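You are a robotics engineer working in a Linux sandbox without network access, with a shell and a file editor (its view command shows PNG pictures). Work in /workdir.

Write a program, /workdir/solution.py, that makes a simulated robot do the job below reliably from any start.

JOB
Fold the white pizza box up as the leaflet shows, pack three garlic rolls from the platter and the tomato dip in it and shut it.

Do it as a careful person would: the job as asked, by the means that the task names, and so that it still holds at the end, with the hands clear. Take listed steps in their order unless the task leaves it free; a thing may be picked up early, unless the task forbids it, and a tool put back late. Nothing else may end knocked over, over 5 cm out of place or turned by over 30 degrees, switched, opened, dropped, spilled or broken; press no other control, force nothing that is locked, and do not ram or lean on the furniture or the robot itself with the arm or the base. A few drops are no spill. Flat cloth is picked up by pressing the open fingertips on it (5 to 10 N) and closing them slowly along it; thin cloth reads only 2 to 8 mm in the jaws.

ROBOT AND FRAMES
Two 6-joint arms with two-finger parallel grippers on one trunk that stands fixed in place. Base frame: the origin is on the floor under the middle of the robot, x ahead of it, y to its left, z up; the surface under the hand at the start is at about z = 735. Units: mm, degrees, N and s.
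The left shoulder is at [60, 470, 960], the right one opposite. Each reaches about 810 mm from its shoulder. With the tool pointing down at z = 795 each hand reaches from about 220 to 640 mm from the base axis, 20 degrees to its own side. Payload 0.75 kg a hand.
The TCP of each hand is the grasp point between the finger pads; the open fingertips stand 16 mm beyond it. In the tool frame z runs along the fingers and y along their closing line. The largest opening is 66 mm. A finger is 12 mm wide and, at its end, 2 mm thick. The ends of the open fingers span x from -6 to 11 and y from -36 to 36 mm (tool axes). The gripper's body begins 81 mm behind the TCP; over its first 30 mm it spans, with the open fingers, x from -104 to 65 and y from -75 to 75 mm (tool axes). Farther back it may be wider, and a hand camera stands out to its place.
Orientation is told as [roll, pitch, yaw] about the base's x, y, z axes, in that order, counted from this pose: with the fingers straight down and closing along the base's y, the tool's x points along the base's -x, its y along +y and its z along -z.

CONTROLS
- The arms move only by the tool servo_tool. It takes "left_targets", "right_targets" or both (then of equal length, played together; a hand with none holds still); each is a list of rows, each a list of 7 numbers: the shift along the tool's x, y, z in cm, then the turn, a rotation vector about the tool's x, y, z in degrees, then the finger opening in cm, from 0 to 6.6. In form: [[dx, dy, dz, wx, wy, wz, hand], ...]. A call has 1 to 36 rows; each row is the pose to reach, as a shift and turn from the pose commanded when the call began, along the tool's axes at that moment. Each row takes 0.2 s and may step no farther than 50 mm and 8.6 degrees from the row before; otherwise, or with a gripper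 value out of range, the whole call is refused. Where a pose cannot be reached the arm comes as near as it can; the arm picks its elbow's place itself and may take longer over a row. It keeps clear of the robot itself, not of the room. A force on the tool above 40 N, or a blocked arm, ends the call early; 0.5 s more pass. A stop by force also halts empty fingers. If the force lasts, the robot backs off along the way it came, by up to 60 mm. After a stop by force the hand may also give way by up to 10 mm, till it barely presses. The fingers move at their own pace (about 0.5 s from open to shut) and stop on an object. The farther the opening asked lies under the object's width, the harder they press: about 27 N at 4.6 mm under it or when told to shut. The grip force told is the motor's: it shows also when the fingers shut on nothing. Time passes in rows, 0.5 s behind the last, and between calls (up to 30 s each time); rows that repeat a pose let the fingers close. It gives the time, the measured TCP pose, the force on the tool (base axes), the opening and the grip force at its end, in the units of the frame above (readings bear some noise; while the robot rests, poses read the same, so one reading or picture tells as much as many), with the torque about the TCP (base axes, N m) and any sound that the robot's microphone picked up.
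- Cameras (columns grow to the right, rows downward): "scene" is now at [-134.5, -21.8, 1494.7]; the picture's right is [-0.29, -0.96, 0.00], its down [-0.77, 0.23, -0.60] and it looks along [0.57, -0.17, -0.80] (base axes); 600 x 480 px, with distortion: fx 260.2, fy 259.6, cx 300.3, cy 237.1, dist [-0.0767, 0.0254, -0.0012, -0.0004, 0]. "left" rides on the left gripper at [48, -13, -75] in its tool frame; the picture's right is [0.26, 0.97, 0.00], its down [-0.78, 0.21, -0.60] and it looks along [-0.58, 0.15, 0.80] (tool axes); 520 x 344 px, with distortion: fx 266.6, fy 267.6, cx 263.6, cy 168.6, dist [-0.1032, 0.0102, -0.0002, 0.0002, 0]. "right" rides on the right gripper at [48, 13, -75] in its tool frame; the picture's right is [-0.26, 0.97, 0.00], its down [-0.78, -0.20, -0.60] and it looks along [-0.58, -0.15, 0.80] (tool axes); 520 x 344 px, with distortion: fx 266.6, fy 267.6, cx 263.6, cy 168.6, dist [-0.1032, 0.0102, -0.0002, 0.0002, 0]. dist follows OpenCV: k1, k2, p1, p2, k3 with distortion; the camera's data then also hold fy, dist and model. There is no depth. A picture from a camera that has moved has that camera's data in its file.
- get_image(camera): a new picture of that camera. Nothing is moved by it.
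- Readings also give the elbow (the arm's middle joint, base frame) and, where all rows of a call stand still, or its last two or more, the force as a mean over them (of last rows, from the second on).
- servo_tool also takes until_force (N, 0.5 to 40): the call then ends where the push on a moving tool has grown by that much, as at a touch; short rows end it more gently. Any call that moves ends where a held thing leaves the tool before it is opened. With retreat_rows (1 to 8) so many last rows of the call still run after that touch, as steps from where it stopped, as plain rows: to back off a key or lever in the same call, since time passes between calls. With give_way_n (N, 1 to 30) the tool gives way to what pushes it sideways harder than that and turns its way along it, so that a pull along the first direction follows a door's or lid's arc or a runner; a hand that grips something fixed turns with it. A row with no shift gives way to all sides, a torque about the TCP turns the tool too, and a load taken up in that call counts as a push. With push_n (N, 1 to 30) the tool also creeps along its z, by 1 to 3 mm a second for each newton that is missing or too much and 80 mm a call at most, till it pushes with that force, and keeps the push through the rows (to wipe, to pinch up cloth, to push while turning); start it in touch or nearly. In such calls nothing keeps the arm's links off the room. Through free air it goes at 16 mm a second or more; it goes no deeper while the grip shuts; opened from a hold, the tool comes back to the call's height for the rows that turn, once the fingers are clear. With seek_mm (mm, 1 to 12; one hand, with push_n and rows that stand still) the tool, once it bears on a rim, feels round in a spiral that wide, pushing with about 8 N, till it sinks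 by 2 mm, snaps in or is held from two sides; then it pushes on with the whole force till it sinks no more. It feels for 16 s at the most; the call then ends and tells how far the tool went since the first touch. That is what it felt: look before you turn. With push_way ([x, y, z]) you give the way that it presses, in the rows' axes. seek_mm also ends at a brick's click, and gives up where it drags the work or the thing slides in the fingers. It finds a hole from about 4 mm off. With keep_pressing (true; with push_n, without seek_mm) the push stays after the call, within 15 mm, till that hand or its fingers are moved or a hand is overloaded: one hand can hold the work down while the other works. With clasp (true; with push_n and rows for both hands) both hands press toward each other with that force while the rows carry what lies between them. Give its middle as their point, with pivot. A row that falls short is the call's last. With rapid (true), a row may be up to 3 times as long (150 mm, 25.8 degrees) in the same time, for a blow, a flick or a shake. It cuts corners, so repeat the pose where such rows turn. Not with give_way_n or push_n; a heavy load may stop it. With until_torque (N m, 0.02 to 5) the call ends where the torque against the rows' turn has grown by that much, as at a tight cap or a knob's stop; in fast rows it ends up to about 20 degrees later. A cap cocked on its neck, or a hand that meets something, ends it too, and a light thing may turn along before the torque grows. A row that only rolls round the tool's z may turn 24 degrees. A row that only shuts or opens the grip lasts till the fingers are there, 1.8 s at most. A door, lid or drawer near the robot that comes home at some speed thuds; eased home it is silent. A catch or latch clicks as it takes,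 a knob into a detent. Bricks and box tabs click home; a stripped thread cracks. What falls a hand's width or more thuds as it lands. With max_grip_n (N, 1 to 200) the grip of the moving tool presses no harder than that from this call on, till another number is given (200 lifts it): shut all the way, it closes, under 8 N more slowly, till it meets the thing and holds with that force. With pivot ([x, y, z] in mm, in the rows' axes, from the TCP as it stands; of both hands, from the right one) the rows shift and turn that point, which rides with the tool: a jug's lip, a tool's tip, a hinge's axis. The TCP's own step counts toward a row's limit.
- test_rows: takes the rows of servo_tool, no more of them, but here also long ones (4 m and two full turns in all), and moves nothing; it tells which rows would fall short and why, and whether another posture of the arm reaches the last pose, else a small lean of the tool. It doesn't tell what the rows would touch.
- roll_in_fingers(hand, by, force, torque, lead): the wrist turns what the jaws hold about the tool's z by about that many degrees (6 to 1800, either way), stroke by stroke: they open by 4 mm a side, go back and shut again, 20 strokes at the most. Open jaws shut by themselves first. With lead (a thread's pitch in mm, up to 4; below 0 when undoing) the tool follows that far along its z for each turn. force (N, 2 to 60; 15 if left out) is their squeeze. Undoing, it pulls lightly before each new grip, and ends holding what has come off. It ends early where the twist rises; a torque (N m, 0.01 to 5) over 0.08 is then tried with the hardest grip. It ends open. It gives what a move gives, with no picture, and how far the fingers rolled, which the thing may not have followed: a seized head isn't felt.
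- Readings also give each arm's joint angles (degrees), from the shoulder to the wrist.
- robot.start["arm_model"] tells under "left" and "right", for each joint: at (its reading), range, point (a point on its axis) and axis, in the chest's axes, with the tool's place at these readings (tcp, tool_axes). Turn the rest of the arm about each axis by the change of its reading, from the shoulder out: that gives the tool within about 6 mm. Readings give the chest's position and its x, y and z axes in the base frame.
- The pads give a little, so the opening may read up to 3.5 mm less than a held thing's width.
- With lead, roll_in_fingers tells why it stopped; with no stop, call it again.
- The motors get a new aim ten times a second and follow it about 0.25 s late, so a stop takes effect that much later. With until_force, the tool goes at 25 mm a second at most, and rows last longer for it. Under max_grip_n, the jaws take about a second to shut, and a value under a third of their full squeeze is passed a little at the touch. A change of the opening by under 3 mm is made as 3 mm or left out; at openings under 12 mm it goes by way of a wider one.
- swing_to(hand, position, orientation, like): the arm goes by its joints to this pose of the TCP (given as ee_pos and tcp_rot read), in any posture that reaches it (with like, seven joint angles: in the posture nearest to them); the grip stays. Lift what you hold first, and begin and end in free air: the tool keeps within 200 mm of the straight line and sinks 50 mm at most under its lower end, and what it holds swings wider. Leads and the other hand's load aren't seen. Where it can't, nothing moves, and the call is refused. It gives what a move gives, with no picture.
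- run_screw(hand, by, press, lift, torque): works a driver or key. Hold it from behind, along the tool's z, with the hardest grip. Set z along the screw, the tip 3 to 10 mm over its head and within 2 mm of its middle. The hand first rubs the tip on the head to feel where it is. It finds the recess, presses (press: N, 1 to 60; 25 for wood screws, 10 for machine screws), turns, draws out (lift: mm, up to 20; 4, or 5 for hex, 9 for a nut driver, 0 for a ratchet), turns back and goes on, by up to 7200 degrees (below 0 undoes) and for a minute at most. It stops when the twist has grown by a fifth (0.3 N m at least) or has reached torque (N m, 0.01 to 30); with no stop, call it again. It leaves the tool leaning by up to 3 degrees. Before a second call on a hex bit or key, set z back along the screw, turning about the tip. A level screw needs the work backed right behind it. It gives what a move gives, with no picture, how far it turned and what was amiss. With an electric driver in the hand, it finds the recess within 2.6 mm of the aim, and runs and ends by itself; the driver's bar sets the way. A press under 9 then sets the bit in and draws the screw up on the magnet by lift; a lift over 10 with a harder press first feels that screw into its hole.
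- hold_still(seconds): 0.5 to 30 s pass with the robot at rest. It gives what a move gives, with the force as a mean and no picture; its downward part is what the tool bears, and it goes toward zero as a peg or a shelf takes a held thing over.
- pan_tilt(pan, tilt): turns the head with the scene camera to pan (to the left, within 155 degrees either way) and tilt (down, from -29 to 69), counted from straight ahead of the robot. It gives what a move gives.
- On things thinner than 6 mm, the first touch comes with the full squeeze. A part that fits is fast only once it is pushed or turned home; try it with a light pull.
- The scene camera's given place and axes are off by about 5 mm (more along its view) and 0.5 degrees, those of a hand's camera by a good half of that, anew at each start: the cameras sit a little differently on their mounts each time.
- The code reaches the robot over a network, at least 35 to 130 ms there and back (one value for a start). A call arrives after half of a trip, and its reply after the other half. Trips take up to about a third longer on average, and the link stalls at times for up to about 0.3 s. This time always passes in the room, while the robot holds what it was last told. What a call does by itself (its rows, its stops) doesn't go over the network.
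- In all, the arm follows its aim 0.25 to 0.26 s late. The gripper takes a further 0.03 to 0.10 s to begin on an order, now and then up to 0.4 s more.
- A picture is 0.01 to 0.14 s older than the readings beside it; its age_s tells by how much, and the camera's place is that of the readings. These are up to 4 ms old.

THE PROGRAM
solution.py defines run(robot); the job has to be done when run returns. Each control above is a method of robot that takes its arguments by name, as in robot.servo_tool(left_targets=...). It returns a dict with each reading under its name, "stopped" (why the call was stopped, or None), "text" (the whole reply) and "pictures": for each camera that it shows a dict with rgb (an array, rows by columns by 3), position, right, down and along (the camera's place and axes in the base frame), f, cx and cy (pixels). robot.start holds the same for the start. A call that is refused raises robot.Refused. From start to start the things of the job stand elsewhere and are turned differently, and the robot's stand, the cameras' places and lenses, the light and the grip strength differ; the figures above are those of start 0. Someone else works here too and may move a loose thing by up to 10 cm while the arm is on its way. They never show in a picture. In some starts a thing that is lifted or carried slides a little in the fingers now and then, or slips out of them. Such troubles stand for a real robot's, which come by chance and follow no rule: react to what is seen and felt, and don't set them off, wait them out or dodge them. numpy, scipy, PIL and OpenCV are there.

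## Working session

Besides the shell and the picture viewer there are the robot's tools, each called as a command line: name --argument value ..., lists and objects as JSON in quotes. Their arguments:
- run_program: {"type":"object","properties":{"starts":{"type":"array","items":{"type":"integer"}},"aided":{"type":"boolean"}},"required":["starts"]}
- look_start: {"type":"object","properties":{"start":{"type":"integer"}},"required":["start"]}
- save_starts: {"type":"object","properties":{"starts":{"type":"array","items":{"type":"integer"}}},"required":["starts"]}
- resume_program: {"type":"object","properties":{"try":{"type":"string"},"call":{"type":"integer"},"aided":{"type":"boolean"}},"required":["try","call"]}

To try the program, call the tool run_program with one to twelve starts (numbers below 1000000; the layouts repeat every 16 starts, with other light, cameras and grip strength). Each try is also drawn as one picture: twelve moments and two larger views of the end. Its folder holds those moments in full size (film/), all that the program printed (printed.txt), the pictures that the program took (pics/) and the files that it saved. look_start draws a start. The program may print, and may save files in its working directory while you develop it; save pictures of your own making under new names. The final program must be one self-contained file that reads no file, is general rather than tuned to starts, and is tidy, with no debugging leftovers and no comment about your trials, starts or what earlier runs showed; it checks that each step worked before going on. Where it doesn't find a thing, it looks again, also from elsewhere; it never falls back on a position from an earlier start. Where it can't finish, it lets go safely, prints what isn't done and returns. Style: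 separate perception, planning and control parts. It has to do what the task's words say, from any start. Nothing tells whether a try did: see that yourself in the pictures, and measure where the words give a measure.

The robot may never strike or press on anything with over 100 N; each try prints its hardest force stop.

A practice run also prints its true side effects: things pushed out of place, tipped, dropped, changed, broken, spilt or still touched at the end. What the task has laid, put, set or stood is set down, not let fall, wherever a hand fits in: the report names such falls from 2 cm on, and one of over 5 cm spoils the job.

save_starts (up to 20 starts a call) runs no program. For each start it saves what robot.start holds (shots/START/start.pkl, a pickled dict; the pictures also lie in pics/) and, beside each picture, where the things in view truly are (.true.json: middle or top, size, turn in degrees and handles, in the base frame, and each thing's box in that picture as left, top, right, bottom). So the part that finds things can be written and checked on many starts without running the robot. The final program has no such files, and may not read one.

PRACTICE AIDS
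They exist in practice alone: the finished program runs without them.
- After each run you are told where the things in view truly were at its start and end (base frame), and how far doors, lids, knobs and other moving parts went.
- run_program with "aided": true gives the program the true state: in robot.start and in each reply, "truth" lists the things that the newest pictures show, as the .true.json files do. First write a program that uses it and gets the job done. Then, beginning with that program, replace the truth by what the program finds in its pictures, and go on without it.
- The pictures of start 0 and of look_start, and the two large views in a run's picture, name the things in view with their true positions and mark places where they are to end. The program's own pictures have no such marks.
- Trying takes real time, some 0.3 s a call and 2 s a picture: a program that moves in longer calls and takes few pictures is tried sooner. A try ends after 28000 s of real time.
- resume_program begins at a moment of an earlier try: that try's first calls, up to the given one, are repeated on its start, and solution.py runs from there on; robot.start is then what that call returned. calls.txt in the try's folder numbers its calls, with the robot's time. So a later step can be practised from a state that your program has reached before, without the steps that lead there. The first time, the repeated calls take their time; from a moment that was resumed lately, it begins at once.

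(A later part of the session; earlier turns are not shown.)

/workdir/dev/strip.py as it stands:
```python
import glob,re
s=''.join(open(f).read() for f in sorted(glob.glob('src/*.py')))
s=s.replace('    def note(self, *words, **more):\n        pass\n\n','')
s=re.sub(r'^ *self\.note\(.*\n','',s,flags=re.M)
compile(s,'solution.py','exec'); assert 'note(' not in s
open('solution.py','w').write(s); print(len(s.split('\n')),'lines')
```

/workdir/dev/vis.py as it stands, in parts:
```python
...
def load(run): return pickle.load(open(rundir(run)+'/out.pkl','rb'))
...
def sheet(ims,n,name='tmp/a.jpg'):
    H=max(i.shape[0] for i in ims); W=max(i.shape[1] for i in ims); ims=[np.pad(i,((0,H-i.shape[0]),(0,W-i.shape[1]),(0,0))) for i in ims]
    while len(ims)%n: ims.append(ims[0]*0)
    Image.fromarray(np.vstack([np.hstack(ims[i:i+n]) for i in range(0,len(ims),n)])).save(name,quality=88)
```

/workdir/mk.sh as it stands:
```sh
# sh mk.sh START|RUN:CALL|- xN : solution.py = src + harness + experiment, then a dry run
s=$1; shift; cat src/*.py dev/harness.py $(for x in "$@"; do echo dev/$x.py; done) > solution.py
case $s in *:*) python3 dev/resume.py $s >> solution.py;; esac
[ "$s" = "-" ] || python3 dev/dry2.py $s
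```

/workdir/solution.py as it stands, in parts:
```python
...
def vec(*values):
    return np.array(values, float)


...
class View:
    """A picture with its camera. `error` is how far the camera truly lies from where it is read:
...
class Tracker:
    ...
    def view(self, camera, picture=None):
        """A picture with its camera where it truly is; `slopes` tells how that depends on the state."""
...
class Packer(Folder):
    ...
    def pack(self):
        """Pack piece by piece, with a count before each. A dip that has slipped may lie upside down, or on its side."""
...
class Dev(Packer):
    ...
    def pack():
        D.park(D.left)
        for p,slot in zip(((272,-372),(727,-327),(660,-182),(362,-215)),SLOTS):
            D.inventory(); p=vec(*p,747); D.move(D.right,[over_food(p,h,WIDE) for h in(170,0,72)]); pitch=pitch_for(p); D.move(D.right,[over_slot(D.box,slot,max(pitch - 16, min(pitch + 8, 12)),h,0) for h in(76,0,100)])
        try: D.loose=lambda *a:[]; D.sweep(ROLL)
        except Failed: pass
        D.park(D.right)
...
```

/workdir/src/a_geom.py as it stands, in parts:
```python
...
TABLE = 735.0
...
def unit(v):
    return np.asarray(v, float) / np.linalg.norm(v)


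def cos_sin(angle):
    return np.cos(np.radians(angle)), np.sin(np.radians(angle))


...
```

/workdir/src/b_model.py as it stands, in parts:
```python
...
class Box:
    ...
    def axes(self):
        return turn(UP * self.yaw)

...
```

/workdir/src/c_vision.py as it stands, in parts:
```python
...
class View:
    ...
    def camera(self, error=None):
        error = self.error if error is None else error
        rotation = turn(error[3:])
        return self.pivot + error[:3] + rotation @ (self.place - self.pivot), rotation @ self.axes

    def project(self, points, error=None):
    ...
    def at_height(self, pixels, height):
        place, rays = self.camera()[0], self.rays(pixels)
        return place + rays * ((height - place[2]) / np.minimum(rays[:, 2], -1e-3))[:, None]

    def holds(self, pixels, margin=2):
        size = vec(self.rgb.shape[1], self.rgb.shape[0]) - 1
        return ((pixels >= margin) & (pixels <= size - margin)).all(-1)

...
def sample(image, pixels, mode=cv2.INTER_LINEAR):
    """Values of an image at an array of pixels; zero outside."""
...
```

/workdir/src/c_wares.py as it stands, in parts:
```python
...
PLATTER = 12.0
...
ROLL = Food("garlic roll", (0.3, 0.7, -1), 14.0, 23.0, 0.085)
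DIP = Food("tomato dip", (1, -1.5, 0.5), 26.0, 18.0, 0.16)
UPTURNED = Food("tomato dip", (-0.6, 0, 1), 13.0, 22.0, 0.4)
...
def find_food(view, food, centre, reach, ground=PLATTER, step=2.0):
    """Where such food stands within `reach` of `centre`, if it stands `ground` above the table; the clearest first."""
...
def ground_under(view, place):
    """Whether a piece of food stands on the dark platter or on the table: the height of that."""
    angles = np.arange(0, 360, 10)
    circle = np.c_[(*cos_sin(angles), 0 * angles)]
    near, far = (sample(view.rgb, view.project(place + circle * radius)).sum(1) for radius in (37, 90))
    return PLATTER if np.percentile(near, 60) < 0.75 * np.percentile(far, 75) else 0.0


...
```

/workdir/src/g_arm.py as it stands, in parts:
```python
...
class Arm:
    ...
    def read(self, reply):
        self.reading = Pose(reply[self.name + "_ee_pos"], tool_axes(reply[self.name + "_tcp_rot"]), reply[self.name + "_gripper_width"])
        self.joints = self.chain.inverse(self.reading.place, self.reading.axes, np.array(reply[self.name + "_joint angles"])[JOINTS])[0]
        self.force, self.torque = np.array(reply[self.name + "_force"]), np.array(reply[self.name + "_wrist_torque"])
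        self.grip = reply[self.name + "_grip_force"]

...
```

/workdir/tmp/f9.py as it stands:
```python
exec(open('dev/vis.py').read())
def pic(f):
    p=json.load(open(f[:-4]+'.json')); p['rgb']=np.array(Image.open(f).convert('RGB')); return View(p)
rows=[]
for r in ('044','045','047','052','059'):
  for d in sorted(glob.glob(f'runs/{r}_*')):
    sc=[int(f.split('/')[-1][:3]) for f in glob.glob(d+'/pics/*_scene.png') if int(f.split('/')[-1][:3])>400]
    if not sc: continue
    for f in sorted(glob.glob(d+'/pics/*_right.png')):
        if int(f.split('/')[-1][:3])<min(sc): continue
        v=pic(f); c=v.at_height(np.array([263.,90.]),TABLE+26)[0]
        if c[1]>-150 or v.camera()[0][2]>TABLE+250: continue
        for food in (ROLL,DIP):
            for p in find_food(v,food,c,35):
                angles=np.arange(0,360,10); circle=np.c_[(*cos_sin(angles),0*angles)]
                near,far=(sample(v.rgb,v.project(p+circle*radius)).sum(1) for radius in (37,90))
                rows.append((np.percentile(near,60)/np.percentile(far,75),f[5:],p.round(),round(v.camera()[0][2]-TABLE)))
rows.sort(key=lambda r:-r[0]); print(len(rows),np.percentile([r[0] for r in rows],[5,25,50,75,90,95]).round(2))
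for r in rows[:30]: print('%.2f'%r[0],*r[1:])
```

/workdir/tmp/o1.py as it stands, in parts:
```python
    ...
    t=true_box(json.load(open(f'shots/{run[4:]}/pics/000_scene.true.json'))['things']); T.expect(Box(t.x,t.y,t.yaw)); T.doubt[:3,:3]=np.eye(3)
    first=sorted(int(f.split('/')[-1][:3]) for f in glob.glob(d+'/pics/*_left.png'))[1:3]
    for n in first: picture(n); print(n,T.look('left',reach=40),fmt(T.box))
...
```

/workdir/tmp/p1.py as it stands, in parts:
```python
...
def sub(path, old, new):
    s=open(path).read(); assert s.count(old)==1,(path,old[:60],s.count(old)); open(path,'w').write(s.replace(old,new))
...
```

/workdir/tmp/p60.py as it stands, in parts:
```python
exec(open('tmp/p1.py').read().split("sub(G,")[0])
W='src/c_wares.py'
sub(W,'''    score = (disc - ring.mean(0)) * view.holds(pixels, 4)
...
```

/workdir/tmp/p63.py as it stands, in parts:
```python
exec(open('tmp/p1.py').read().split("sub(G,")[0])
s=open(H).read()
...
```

```bash
cd /workdir && cat > tmp/f10.py <<'E'
exec(open('tmp/f9.py').read().split('rows=[]')[0])
on,off=[],[]
angles=np.arange(0,360,10); circle=np.c_[(*cos_sin(angles),0*angles)]
def feats(v,p):
    out=[]
    near=sample(v.rgb,v.project(p+circle*33)).sum(1); near37=sample(v.rgb,v.project(p+circle*37)).sum(1)
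    pts=np.concatenate([p+circle*r for r in (60,75,90)]); px=v.project(pts); far=sample(v.rgb,px).sum(1)[v.holds(px,2)]
    far90=sample(v.rgb,v.project(p+circle*90)).sum(1)
    return [np.percentile(near37,60)/np.percentile(far90,75),np.percentile(near37,40)/np.percentile(far90,75),np.percentile(near,35)/np.percentile(far,75),np.percentile(near,25)/np.percentile(far,65)]
for r in ('044','045','047','052','059'):
  for d in sorted(glob.glob(f'runs/{r}_*')):
    sc=[int(f.split('/')[-1][:3]) for f in glob.glob(d+'/pics/*_scene.png') if int(f.split('/')[-1][:3])>400]
    if not sc: continue
    for f in sorted(glob.glob(d+'/pics/*_right.png')):
        if int(f.split('/')[-1][:3])<min(sc): continue
        v=pic(f); c=v.at_height(np.array([263.,90.]),TABLE+26)[0]
        if c[1]>-150 or v.camera()[0][2]>TABLE+250: continue
        for food in (ROLL,DIP):
            for p in find_food(v,food,c,35):
                on.append(feats(v,p))
                if v.camera()[0][2]>TABLE+190:
                  for s in (-1,1):
                    q=p+unit(v.axes[:,0]*(1,1,0))*s*95
                    if v.holds(v.project(q+circle*37),2).all(): off.append(feats(v,q))
on,off=np.array(on),np.array(off); np.set_printoptions(precision=2,suppress=True)
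print(len(on),'on platter'); print(np.percentile(on,[50,90,97,100],axis=0)); print(len(off),'bare table'); print(np.percentile(off,[5,15,30,50],axis=0))
E
python3 tmp/f10.py
```

```text
246 on platter
[[0.56 0.5  0.49 0.47]
 [0.66 0.58 0.56 0.59]
 [0.74 0.62 0.59 0.68]
 [0.78 0.74 0.6  0.78]]
45 bare table
[[0.58 0.52 0.52 0.52]
 [0.76 0.57 0.58 0.59]
 [0.9  0.75 0.68 0.7 ]
 [0.96 0.92 0.88 0.91]]
```

```bash
cd /workdir && cat > tmp/p64.py <<'E'
exec(open('tmp/p1.py').read().split("sub(G,")[0])
sub('src/c_wares.py','''    near, far = (sample(view.rgb, view.project(place + circle * radius)).sum(1) for radius in (37, 90))
    return PLATTER if np.percentile(near, 60) < 0.75 * np.percentile(far, 75) else 0.0
''','''    around = view.project(np.concatenate([place + circle * radius for radius in (60, 75, 90)]))
    near, far = sample(view.rgb, view.project(place + circle * 33)).sum(1), sample(view.rgb, around).sum(1)[view.holds(around, 2)]
    return PLATTER if np.percentile(near, 35) < 0.72 * np.percentile(far, 75) else 0.0
''')
E
python3 tmp/p64.py
cat > tmp/t9.py <<'E'
exec(open('tmp/f9.py').read().split('rows=[]')[0])
for n in (526,528,542,560,576):
    v=pic(f'runs/052_start99/pics/{n}_right.png'); p=find_food(v,ROLL,vec(300,-300,747),130)[0]; print(p,ground_under(v,p))
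# the packing loop on a stub
class P(Packer):
    def __init__(s,blind): s.left=s.right=None; s.out={ROLL:[vec(x,-260,747) for x in (400,480,560)],DIP:[vec(640,-260,747)],UPTURNED:[]}; s.ins={ROLL:[],DIP:[]}; s.blind=blind; s.log=[]
    def park(s,a): pass
    def rise(s,*a): pass
    def inventory(s): return {k:[p for p in v if tuple(p[:2]) not in s.blind] for k,v in s.ins.items()},{k:list(v) for k,v in s.out.items()}
    def sweep(s,f): return []
    def pick(s,f,p): s.f=f; s.out[f]=[q for q in s.out[f] if q is not p]; return p
    def put(s,a,slot,pitch): s.ins[s.f].append(vec(*slot[:2],0)); s.log.append((s.f.name,slot[:2])); return True
for blind in ([],[(-31,28)],[(31,28),(31,-28)]):
    p=P(blind); p.pack(); print(p.log)
E
python3 tmp/t9.py; sh mk.sh 4 dryall 2>&1 | grep -v table | cut -c1-150; python3 dev/strip.py; rm -rf old/src_063; cp -r src old/src_063; cp solution.py old/solution_063.py; python3 -m pyflakes solution.py 2>&1 | head
```

```text
[ 317. -311.  747.] 12.0
[ 313. -313.  747.] 12.0
[ 315. -313.  747.] 12.0
[ 315. -311.  747.] 12.0
[ 317. -311.  747.] 12.0
[('garlic roll', (31, -28)), ('garlic roll', (-31, 28)), ('garlic roll', (-31, -28)), ('tomato dip', (31, 28))]
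[('garlic roll', (31, -28)), ('garlic roll', (-31, 28)), ('garlic roll', (-31, -28)), ('tomato dip', (31, 28))]
[('garlic roll', (31, -28)), ('garlic roll', (-31, 28)), ('garlic roll', (-31, -28)), ('tomato dip', (31, 28))]
  !! 30 [('stroke', 1497), ('pressing', 1485)] {'left platform': 10}
['## 0 find the blank n=0 t=0', '## 1 slide it within reach n=5 t=0', '## 2 fold the sides up n=14 t=0', '## 3 fold the ears in n=107 t=0', '## 4 fold
dry ok 452 calls
1988 lines
python3.13: No module named pyflakes
```

run_program --starts '[137,127,115,112,118,123]'

```text
start 137: the program ran to its end; ended at 1063 s after 576 calls; force stops 1, the hardest at 46 N; side effects: none; picture: runs/063_start137/film.png
truly, at the start (base frame, mm): white pizza box middle [423.0, 272.0, 736.0], turned -169.0 degrees; garlic roll middle [513.0, -250.0, 760.0], turned -149.0 degrees; white pizza box inside top [423.0, 270.0, 738.0], turned -169.0 degrees; garlic roll middle [434.0, -237.0, 760.0], turned 171.0 degrees; garlic roll middle [592.0, -263.0, 760.0], turned -109.0 degrees; tomato dip middle [671.0, -275.0, 760.0], turned -99.0 degrees; white pizza box right lid wing middle [367.0, 43.0, 736.0], turned to 0.0 degrees (shut 90.0, open 0.0); white pizza box right back ear middle [336.0, 146.0, 736.0], turned to 0.0 degrees (shut 90.0, open 0.0); platter middle [552.0, -256.0, 741.0], turned -99.0 degrees; white pizza box lid middle [462.0, 64.0, 736.0], turned to 0.0 degrees (shut 90.0, open 0.0); white pizza box back wall middle [443.0, 166.0, 736.0], turned to -0.0 degrees (shut 90.0, open 0.0); white pizza box lid flap middle [480.0, -32.0, 736.0], turned to 0.0 degrees (shut 90.0, open 0.0); white pizza box right side middle [316.0, 252.0, 736.0],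 turned to -0.0 degrees (shut 90.0, open 0.0); white pizza box left lid wing middle [558.0, 79.0, 736.0], turned to 0.0 degrees (shut 90.0, open 0.0); white pizza box left back ear middle [549.0, 186.0, 736.0], turned to 0.0 degrees (shut 90.0, open 0.0); white pizza box right front ear middle [297.0, 358.0, 736.0], turned to -0.0 degrees (shut 90.0, open 0.0)
truly, at the end (base frame, mm): white pizza box middle [382.0, 201.0, 736.0], turned 180.0 degrees; white pizza box wall top middle [382.0, 279.0, 789.0], turned to 93.1 degrees (shut 90.0, open 0.0); white pizza box right lid wing middle [308.0, 197.0, 769.0], turned to 99.9 degrees (shut 90.0, open 0.0); white pizza box lid middle [382.0, 193.0, 789.0], turned to 92.7 degrees (shut 90.0, open 0.0); white pizza box right side middle [300.0, 201.0, 763.0], turned to 89.7 degrees (shut 90.0, open 0.0); white pizza box lid flap middle [382.0, 271.0, 767.0], turned to 87.1 degrees (shut 90.0, open 0.0); white pizza box inner wall middle [382.0, 275.0, 763.0], turned to 86.1 degrees (shut 90.0, open 0.0); white pizza box front wall middle [383.0, 282.0, 763.0], turned to 89.5 degrees (shut 90.0, open 0.0); white pizza box back wall middle [381.0, 118.0, 763.0], turned to 87.7 degrees (shut 90.0, open 0.0); white pizza box left side middle [464.0, 200.0, 763.0], turned to 89.7 degrees (shut 90.0, open 0.0); platter middle [552.0, -256.0, 741.0], turned -99.0 degrees
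truly, parts that move: white pizza box right lid wing turns from 90 (shut) to 0 (open) degrees: 0 at the start, 0 to 172 on the way, 99.9 at the end; white pizza box right back ear turns from 90 (shut) to 0 (open) degrees: 0 at the start, -78.9 to 160.7 on the way, 89.5 at the end; white pizza box lid turns from 90 (shut) to 0 (open) degrees: 0 at the start, -0.5 to 92.7 on the way, 92.7 at the end; white pizza box back wall turns from 90 (shut) to 0 (open) degrees: -0 at the start, -2.5 to 90.5 on the way, 87.7 at the end; white pizza box lid flap turns from 90 (shut) to 0 (open) degrees: 0 at the start, 0 to 110.6 on the way, 87.1 at the end; white pizza box right side turns from 90 (shut) to 0 (open) degrees: -0 at the start, -0 to 161.6 on the way, 89.7 at the end; white pizza box left lid wing turns from 90 (shut) to 0 (open) degrees: 0 at the start, 0 to 172 on the way, 97.8 at the end; white pizza box left back ear turns from 90 (shut) to 0 (open) degrees: 0 at the start, -78.9 to 161 on the way, 89.5 at the end
The box is folded, packed and shut.

start 127: the program ran to its end; ended at 1114 s after 584 calls; force stops 1, the hardest at 40 N; side effects: none; picture: runs/063_start127/film.png
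truly, at the start (base frame, mm): white pizza box middle [356.0, 196.0, 736.0], turned -158.0 degrees; garlic roll middle [658.0, -260.0, 760.0], turned 1.0 degrees; white pizza box inside top [357.0, 194.0, 738.0], turned -158.0 degrees; garlic roll middle [498.0, -263.0, 760.0], turned 81.0 degrees; garlic roll middle [578.0, -262.0, 760.0], turned 41.0 degrees; tomato dip middle [418.0, -265.0, 760.0], turned 91.0 degrees; white pizza box back wall middle [396.0, 95.0, 736.0], turned to -0.0 degrees (shut 90.0, open 0.0); white pizza box left back ear middle [496.0, 136.0, 736.0], turned to 0.0 degrees (shut 90.0, open 0.0); white pizza box left side middle [457.0, 236.0, 736.0], turned to -0.0 degrees (shut 90.0, open 0.0); white pizza box right back ear middle [296.0, 56.0, 736.0], turned to 0.0 degrees (shut 90.0, open 0.0); platter middle [538.0, -263.0, 741.0], turned 91.0 degrees; white pizza box right side middle [256.0, 156.0, 736.0], turned to 0.0 degrees (shut 90.0, open 0.0); white pizza box lid middle [435.0, -1.0, 736.0], turned to 0.0 degrees (shut 90.0, open 0.0); white pizza box left lid wing middle [526.0, 33.0, 736.0], turned to 0.0 degrees (shut 90.0, open 0.0); white pizza box front wall middle [316.0, 296.0, 736.0], turned to -0.0 degrees (shut 90.0, open 0.0); white pizza box right lid wing middle [345.0, -40.0, 736.0], turned to 0.0 degrees (shut 90.0, open 0.0)
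truly, at the end (base frame, mm): white pizza box middle [387.0, 205.0, 737.0], turned 180.0 degrees; white pizza box wall top middle [387.0, 283.0, 789.0], turned to 94.8 degrees (shut 90.0, open 0.0); white pizza box right lid wing middle [314.0, 201.0, 769.0], turned to 100.2 degrees (shut 90.0, open 0.0); white pizza box right side middle [305.0, 205.0, 763.0], turned to 89.8 degrees (shut 90.0, open 0.0); white pizza box lid middle [387.0, 198.0, 789.0], turned to 92.8 degrees (shut 90.0, open 0.0); white pizza box lid flap middle [387.0, 275.0, 766.0], turned to 87.0 degrees (shut 90.0, open 0.0); white pizza box inner wall middle [387.0, 280.0, 763.0], turned to 84.4 degrees (shut 90.0, open 0.0); white pizza box front wall middle [387.0, 287.0, 763.0], turned to 89.5 degrees (shut 90.0, open 0.0); white pizza box back wall middle [387.0, 122.0, 763.0], turned to 87.7 degrees (shut 90.0, open 0.0); white pizza box left side middle [468.0, 205.0, 763.0], turned to 89.9 degrees (shut 90.0, open 0.0); platter middle [538.0, -263.0, 741.0], turned 91.0 degrees
truly, parts that move: white pizza box back wall turns from 90 (shut) to 0 (open) degrees: -0 at the start, -1.9 to 90.5 on the way, 87.7 at the end; white pizza box left back ear turns from 90 (shut) to 0 (open) degrees: 0 at the start, -78.9 to 160.7 on the way, 89.5 at the end; white pizza box left side turns from 90 (shut) to 0 (open) degrees: -0 at the start, -0 to 161.4 on the way, 89.9 at the end; white pizza box right back ear turns from 90 (shut) to 0 (open) degrees: 0 at the start, -78.9 to 160.6 on the way, 89.5 at the end; white pizza box right side turns from 90 (shut) to 0 (open) degrees: 0 at the start, 0 to 161.7 on the way, 89.8 at the end; white pizza box lid turns from 90 (shut) to 0 (open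) degrees: 0 at the start, -1.3 to 92.8 on the way, 92.8 at the end; white pizza box left lid wing turns from 90 (shut) to 0 (open) degrees: 0 at the start, 0 to 172 on the way, 99.3 at the end; white pizza box front wall turns from 90 (shut) to 0 (open) degrees: -0 at the start, -0.1 to 90.5 on the way, 89.5 at the end
The box is folded, packed and shut.

start 115: the program ran to its end; ended at 1065 s after 584 calls; force stops 1, the hardest at 42 N; side effects: none; picture: runs/063_start115/film.png
truly, at the start (base frame, mm): white pizza box middle [389.0, 79.0, 736.0], turned -159.0 degrees; garlic roll middle [288.0, -295.0, 760.0], turned 174.0 degrees; white pizza box inside top [390.0, 78.0, 738.0], turned -159.0 degrees; garlic roll middle [447.0, -312.0, 760.0], turned -106.0 degrees; garlic roll middle [368.0, -304.0, 760.0], turned -146.0 degrees; tomato dip middle [527.0, -321.0, 760.0], turned -96.0 degrees; white pizza box right side middle [288.0, 41.0, 736.0], turned to -0.0 degrees (shut 90.0, open 0.0); white pizza box right back ear middle [326.0, -59.0, 736.0], turned to 0.0 degrees (shut 90.0, open 0.0); white pizza box back wall middle [428.0, -22.0, 736.0], turned to -0.0 degrees (shut 90.0, open 0.0); white pizza box right front ear middle [251.0, 142.0, 736.0], turned to -0.0 degrees (shut 90.0, open 0.0); white pizza box front wall middle [351.0, 181.0, 736.0], turned to -0.0 degrees (shut 90.0, open 0.0); platter middle [407.0, -308.0, 741.0], turned -96.0 degrees; white pizza box right lid wing middle [374.0, -156.0, 736.0], turned to 0.0 degrees (shut 90.0, open 0.0); white pizza box left side middle [491.0, 117.0, 736.0], turned to -0.0 degrees (shut 90.0, open 0.0); white pizza box lid middle [464.0, -118.0, 736.0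], turned to 0.0 degrees (shut 90.0, open 0.0); white pizza box left back ear middle [528.0, 17.0, 736.0], turned to 0.0 degrees (shut 90.0, open 0.0)
truly, at the end (base frame, mm): white pizza box middle [390.0, 203.0, 736.0], turned 179.0 degrees; white pizza box wall top middle [391.0, 282.0, 789.0], turned to 93.4 degrees (shut 90.0, open 0.0); white pizza box right lid wing middle [316.0, 200.0, 768.0], turned to 99.7 degrees (shut 90.0, open 0.0); white pizza box right side middle [308.0, 205.0, 763.0], turned to 89.8 degrees (shut 90.0, open 0.0); white pizza box lid middle [390.0, 196.0, 788.0], turned to 93.4 degrees (shut 90.0, open 0.0); white pizza box lid flap middle [391.0, 273.0, 765.0], turned to 86.4 degrees (shut 90.0, open 0.0); white pizza box inner wall middle [391.0, 278.0, 763.0], turned to 85.8 degrees (shut 90.0, open 0.0); white pizza box front wall middle [391.0, 285.0, 763.0], turned to 89.5 degrees (shut 90.0, open 0.0); white pizza box back wall middle [388.0, 121.0, 763.0], turned to 87.7 degrees (shut 90.0, open 0.0); white pizza box left side middle [471.0, 202.0, 763.0], turned to 89.9 degrees (shut 90.0, open 0.0); platter middle [407.0, -308.0, 741.0], turned -96.0 degrees
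truly, parts that move: white pizza box right side turns from 90 (shut) to 0 (open) degrees: -0 at the start, -0 to 161.7 on the way, 89.8 at the end; white pizza box right back ear turns from 90 (shut) to 0 (open) degrees: 0 at the start, -78.9 to 160.5 on the way, 89.5 at the end; white pizza box back wall turns from 90 (shut) to 0 (open) degrees: -0 at the start, -2 to 90.5 on the way, 87.7 at the end; white pizza box right front ear turns from 90 (shut) to 0 (open) degrees: -0 at the start, -78.9 to 161.3 on the way, 89.6 at the end; white pizza box front wall turns from 90 (shut) to 0 (open) degrees: -0 at the start, -0.1 to 90.5 on the way, 89.5 at the end; white pizza box right lid wing turns from 90 (shut) to 0 (open) degrees: 0 at the start, 0 to 172 on the way, 99.7 at the end; white pizza box left side turns from 90 (shut) to 0 (open) degrees: -0 at the start, -0 to 161.9 on the way, 89.9 at the end; white pizza box lid turns from 90 (shut) to 0 (open) degrees: 0 at the start, -0.5 to 93.4 on the way, 93.4 at the end
The box is folded, packed and shut.

start 112: the program ran to its end; ended at 1005 s after 545 calls; force stops 0; side effects: none; picture: runs/063_start112/film.png
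truly, at the start (base frame, mm): white pizza box middle [453.0, 157.0, 736.0], turned -179.0 degrees; garlic roll middle [451.0, -364.0, 760.0], turned -172.0 degrees; white pizza box inside top [453.0, 155.0, 738.0], turned -179.0 degrees; garlic roll middle [519.0, -407.0, 760.0], turned -132.0 degrees; garlic roll middle [384.0, -322.0, 760.0], turned 148.0 degrees; tomato dip middle [587.0, -450.0, 760.0], turned -122.0 degrees; white pizza box right back ear middle [346.0, 48.0, 736.0], turned to 0.0 degrees (shut 90.0, open 0.0); white pizza box right lid wing middle [358.0, -59.0, 736.0], turned to 0.0 degrees (shut 90.0, open 0.0); white pizza box back wall middle [454.0, 49.0, 736.0], turned to -0.0 degrees (shut 90.0, open 0.0); white pizza box right side middle [345.0, 156.0, 736.0], turned to -0.0 degrees (shut 90.0, open 0.0); white pizza box lid middle [455.0, -54.0, 736.0], turned to 0.0 degrees (shut 90.0, open 0.0); platter middle [485.0, -386.0, 741.0], turned -122.0 degrees; white pizza box lid flap middle [456.0, -153.0, 736.0], turned to 0.0 degrees (shut 90.0, open 0.0); white pizza box left back ear middle [562.0, 51.0, 736.0], turned to 0.0 degrees (shut 90.0, open 0.0); white pizza box left lid wing middle [553.0, -57.0, 736.0], turned to 0.0 degrees (shut 90.0, open 0.0); white pizza box right front ear middle [344.0, 263.0, 736.0], turned to -0.0 degrees (shut 90.0, open 0.0)
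truly, at the end (base frame, mm): white pizza box middle [383.0, 205.0, 736.0], turned 180.0 degrees; white pizza box wall top middle [384.0, 283.0, 789.0], turned to 94.3 degrees (shut 90.0, open 0.0); white pizza box right lid wing middle [310.0, 201.0, 769.0], turned to 99.7 degrees (shut 90.0, open 0.0); white pizza box lid middle [383.0, 197.0, 789.0], turned to 92.6 degrees (shut 90.0, open 0.0); white pizza box right side middle [301.0, 205.0, 763.0], turned to 89.8 degrees (shut 90.0, open 0.0); white pizza box lid flap middle [384.0, 275.0, 767.0], turned to 87.1 degrees (shut 90.0, open 0.0); white pizza box inner wall middle [384.0, 279.0, 763.0], turned to 84.9 degrees (shut 90.0, open 0.0); white pizza box front wall middle [384.0, 286.0, 763.0], turned to 89.5 degrees (shut 90.0, open 0.0); white pizza box back wall middle [382.0, 122.0, 763.0], turned to 87.7 degrees (shut 90.0, open 0.0); white pizza box left side middle [465.0, 204.0, 763.0], turned to 89.8 degrees (shut 90.0, open 0.0); platter middle [485.0, -386.0, 741.0], turned -122.0 degrees
truly, parts that move: white pizza box right back ear turns from 90 (shut) to 0 (open) degrees: 0 at the start, -78.9 to 161.2 on the way, 89.5 at the end; white pizza box right lid wing turns from 90 (shut) to 0 (open) degrees: 0 at the start, 0 to 172 on the way, 99.7 at the end; white pizza box back wall turns from 90 (shut) to 0 (open) degrees: -0 at the start, -2.2 to 90.5 on the way, 87.7 at the end; white pizza box right side turns from 90 (shut) to 0 (open) degrees: -0 at the start, -0 to 161.9 on the way, 89.8 at the end; white pizza box lid turns from 90 (shut) to 0 (open) degrees: 0 at the start, -0.6 to 92.6 on the way, 92.6 at the end; white pizza box lid flap turns from 90 (shut) to 0 (open) degrees: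 0 at the start, 0 to 109.6 on the way, 87.1 at the end; white pizza box left back ear turns from 90 (shut) to 0 (open) degrees: 0 at the start, -78.9 to 161.6 on the way, 89.5 at the end; white pizza box left lid wing turns from 90 (shut) to 0 (open) degrees: 0 at the start, 0 to 172 on the way, 98.5 at the end
The box is folded, packed and shut.

start 118: the program ran to its end; ended at 1060 s after 581 calls; force stops 1, the hardest at 40 N; side effects: none; picture: runs/063_start118/film.png
truly, at the start (base frame, mm): white pizza box middle [467.0, 314.0, 736.0], turned 179.0 degrees; garlic roll middle [483.0, -246.0, 760.0], turned 83.0 degrees; white pizza box inside top [467.0, 312.0, 738.0], turned 179.0 degrees; garlic roll middle [563.0, -242.0, 760.0], turned 43.0 degrees; garlic roll middle [643.0, -238.0, 760.0], turned 3.0 degrees; tomato dip middle [403.0, -251.0, 760.0], turned 93.0 degrees; white pizza box right lid wing middle [365.0, 101.0, 736.0], turned to 0.0 degrees (shut 90.0, open 0.0); white pizza box right back ear middle [357.0, 209.0, 736.0], turned to 0.0 degrees (shut 90.0, open 0.0); white pizza box lid middle [462.0, 102.0, 736.0], turned to 0.0 degrees (shut 90.0, open 0.0); white pizza box back wall middle [465.0, 205.0, 736.0], turned to -0.0 degrees (shut 90.0, open 0.0); white pizza box lid flap middle [460.0, 4.0, 736.0], turned to 0.0 degrees (shut 90.0, open 0.0); white pizza box right side middle [359.0, 316.0, 736.0], turned to -0.0 degrees (shut 90.0, open 0.0); platter middle [523.0, -244.0, 741.0], turned 93.0 degrees; white pizza box left lid wing middle [560.0, 97.0, 736.0], turned to 0.0 degrees (shut 90.0, open 0.0); white pizza box left back ear middle [573.0, 204.0, 736.0], turned to 0.0 degrees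 (shut 90.0, open 0.0); white pizza box right front ear middle [362.0, 424.0, 736.0], turned to -0.0 degrees (shut 90.0, open 0.0)
truly, at the end (base frame, mm): white pizza box middle [383.0, 207.0, 736.0], turned -179.0 degrees; white pizza box wall top middle [382.0, 286.0, 789.0], turned to 94.1 degrees (shut 90.0, open 0.0); white pizza box right lid wing middle [310.0, 203.0, 769.0], turned to 99.9 degrees (shut 90.0, open 0.0); white pizza box right side middle [302.0, 206.0, 763.0], turned to 89.8 degrees (shut 90.0, open 0.0); white pizza box lid middle [384.0, 200.0, 789.0], turned to 92.5 degrees (shut 90.0, open 0.0); white pizza box lid flap middle [382.0, 278.0, 767.0], turned to 87.2 degrees (shut 90.0, open 0.0); white pizza box inner wall middle [382.0, 282.0, 763.0], turned to 85.1 degrees (shut 90.0, open 0.0); white pizza box front wall middle [382.0, 289.0, 763.0], turned to 89.5 degrees (shut 90.0, open 0.0); white pizza box back wall middle [385.0, 125.0, 763.0], turned to 87.7 degrees (shut 90.0, open 0.0); white pizza box left side middle [465.0, 209.0, 763.0], turned to 89.8 degrees (shut 90.0, open 0.0); platter middle [523.0, -244.0, 741.0], turned 93.0 degrees
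truly, parts that move: white pizza box right lid wing turns from 90 (shut) to 0 (open) degrees: 0 at the start, 0 to 172 on the way, 99.9 at the end; white pizza box right back ear turns from 90 (shut) to 0 (open) degrees: 0 at the start, -78.9 to 163 on the way, 89.5 at the end; white pizza box lid turns from 90 (shut) to 0 (open) degrees: 0 at the start, -1.2 to 92.5 on the way, 92.5 at the end; white pizza box back wall turns from 90 (shut) to 0 (open) degrees: -0 at the start, -1.1 to 90.5 on the way, 87.7 at the end; white pizza box lid flap turns from 90 (shut) to 0 (open) degrees: 0 at the start, 0 to 106.9 on the way, 87.2 at the end; white pizza box right side turns from 90 (shut) to 0 (open) degrees: -0 at the start, -0 to 161.7 on the way, 89.8 at the end; white pizza box left lid wing turns from 90 (shut) to 0 (open) degrees: 0 at the start, 0 to 172 on the way, 97.7 at the end; white pizza box left back ear turns from 90 (shut) to 0 (open) degrees: 0 at the start, -78.9 to 159.6 on the way, 89.5 at the end
The box is folded, packed and shut.

start 123: the program ran to its end; ended at 1140 s after 594 calls; force stops 1, the hardest at 40 N; side effects: none; picture: runs/063_start123/film.png
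truly, at the start (base frame, mm): white pizza box middle [448.0, 200.0, 736.0], turned -179.0 degrees; garlic roll middle [572.0, -365.0, 760.0], turned -126.0 degrees; white pizza box inside top [448.0, 199.0, 738.0], turned -179.0 degrees; garlic roll middle [649.0, -346.0, 760.0], turned -86.0 degrees; garlic roll middle [494.0, -385.0, 760.0], turned -166.0 degrees; tomato dip middle [727.0, -327.0, 760.0], turned -76.0 degrees; white pizza box right lid wing middle [353.0, -15.0, 736.0], turned to 0.0 degrees (shut 90.0, open 0.0); white pizza box right back ear middle [341.0, 92.0, 736.0], turned to 0.0 degrees (shut 90.0, open 0.0); white pizza box lid middle [450.0, -11.0, 736.0], turned to 0.0 degrees (shut 90.0, open 0.0); white pizza box back wall middle [449.0, 92.0, 736.0], turned to -0.0 degrees (shut 90.0, open 0.0); white pizza box lid flap middle [451.0, -109.0, 736.0], turned to 0.0 degrees (shut 90.0, open 0.0); white pizza box right side middle [340.0, 199.0, 736.0], turned to -0.0 degrees (shut 90.0, open 0.0); white pizza box left lid wing middle [548.0, -13.0, 736.0], turned to 0.0 degrees (shut 90.0, open 0.0); white pizza box left back ear middle [557.0, 94.0, 736.0], turned to 0.0 degrees (shut 90.0, open 0.0); white pizza box left side middle [556.0, 201.0, 736.0], turned to -0.0 degrees (shut 90.0, open 0.0); white pizza box right front ear middle [339.0, 307.0, 736.0], turned to -0.0 degrees (shut 90.0, open 0.0)
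truly, at the end (base frame, mm): white pizza box middle [387.0, 207.0, 736.0], turned 180.0 degrees; white pizza box wall top middle [387.0, 286.0, 789.0], turned to 93.8 degrees (shut 90.0, open 0.0); white pizza box right lid wing middle [313.0, 204.0, 769.0], turned to 100.1 degrees (shut 90.0, open 0.0); white pizza box right side middle [305.0, 208.0, 763.0], turned to 89.8 degrees (shut 90.0, open 0.0); white pizza box lid middle [387.0, 200.0, 789.0], turned to 92.6 degrees (shut 90.0, open 0.0); white pizza box lid flap middle [387.0, 278.0, 767.0], turned to 87.1 degrees (shut 90.0, open 0.0); white pizza box inner wall middle [387.0, 282.0, 763.0], turned to 85.5 degrees (shut 90.0, open 0.0); white pizza box front wall middle [387.0, 289.0, 763.0], turned to 89.5 degrees (shut 90.0, open 0.0); white pizza box left lid wing middle [461.0, 203.0, 769.0], turned to 97.5 degrees (shut 90.0, open 0.0); white pizza box back wall middle [386.0, 125.0, 763.0], turned to 87.7 degrees (shut 90.0, open 0.0); white pizza box left side middle [469.0, 207.0, 763.0], turned to 89.8 degrees (shut 90.0, open 0.0); platter middle [611.0, -356.0, 741.0], turned -76.0 degrees
truly, parts that move: white pizza box right lid wing turns from 90 (shut) to 0 (open) degrees: 0 at the start, 0 to 172 on the way, 100.1 at the end; white pizza box right back ear turns from 90 (shut) to 0 (open) degrees: 0 at the start, -68.9 to 172 on the way, 89.5 at the end; white pizza box lid turns from 90 (shut) to 0 (open) degrees: 0 at the start, -1.5 to 92.6 on the way, 92.6 at the end; white pizza box back wall turns from 90 (shut) to 0 (open) degrees: -0 at the start, -1.2 to 90.5 on the way, 87.7 at the end; white pizza box lid flap turns from 90 (shut) to 0 (open) degrees: 0 at the start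, 0 to 111.6 on the way, 87.1 at the end; white pizza box right side turns from 90 (shut) to 0 (open) degrees: -0 at the start, -0 to 160.6 on the way, 89.8 at the end; white pizza box left lid wing turns from 90 (shut) to 0 (open) degrees: 0 at the start, 0 to 172 on the way, 97.5 at the end; white pizza box left back ear turns from 90 (shut) to 0 (open) degrees: 0 at the start, -78.9 to 161.4 on the way, 89.5 at the end
The box is folded, packed and shut.
```

```bash
cd /workdir; cmp solution.py old/solution_063.py && ls runs/063_start137/film | tr '\n' ' '; cat > tmp/ends.py <<'E'
exec(open('dev/vis.py').read())
ims=[]
for d in sorted(glob.glob('runs/%s_*'%sys.argv[1])):
    f=sorted(glob.glob(d+'/pics/*_scene.png'))[-1]; p=json.load(open(f[:-4]+'.json')); p['rgb']=np.array(Image.open(f).convert('RGB')); v=View(p)
    u,w=v.project(vec(450,-130,750)).astype(int); a=np.pad(p['rgb'],((100,100),(100,100),(0,0)))[w+40:w+160,u+10:u+190]
    a=cv2.resize((255*(a/255)**.7).astype(np.uint8),(390,260),interpolation=cv2.INTER_CUBIC); cv2.putText(a,d[5:],(3,14),0,.5,(255,255,0))
    b=np.array(Image.open(sorted(glob.glob(d+'/pics/*_left.png'))[-1]).convert('RGB')); b=cv2.resize((255*(b/255)**.75).astype(np.uint8),(390,260),interpolation=cv2.INTER_AREA)
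    ims+=[a,b]
sheet(ims,4)
E
python3 tmp/ends.py 063
```

```text
00_0s.png 01_36s.png 02_84s.png 03_121s.png 04_174s.png 05_277s.png 06_390s.png 07_599s.png 08_704s.png 09_825s.png 10_951s.png 11_1063s.png 
```

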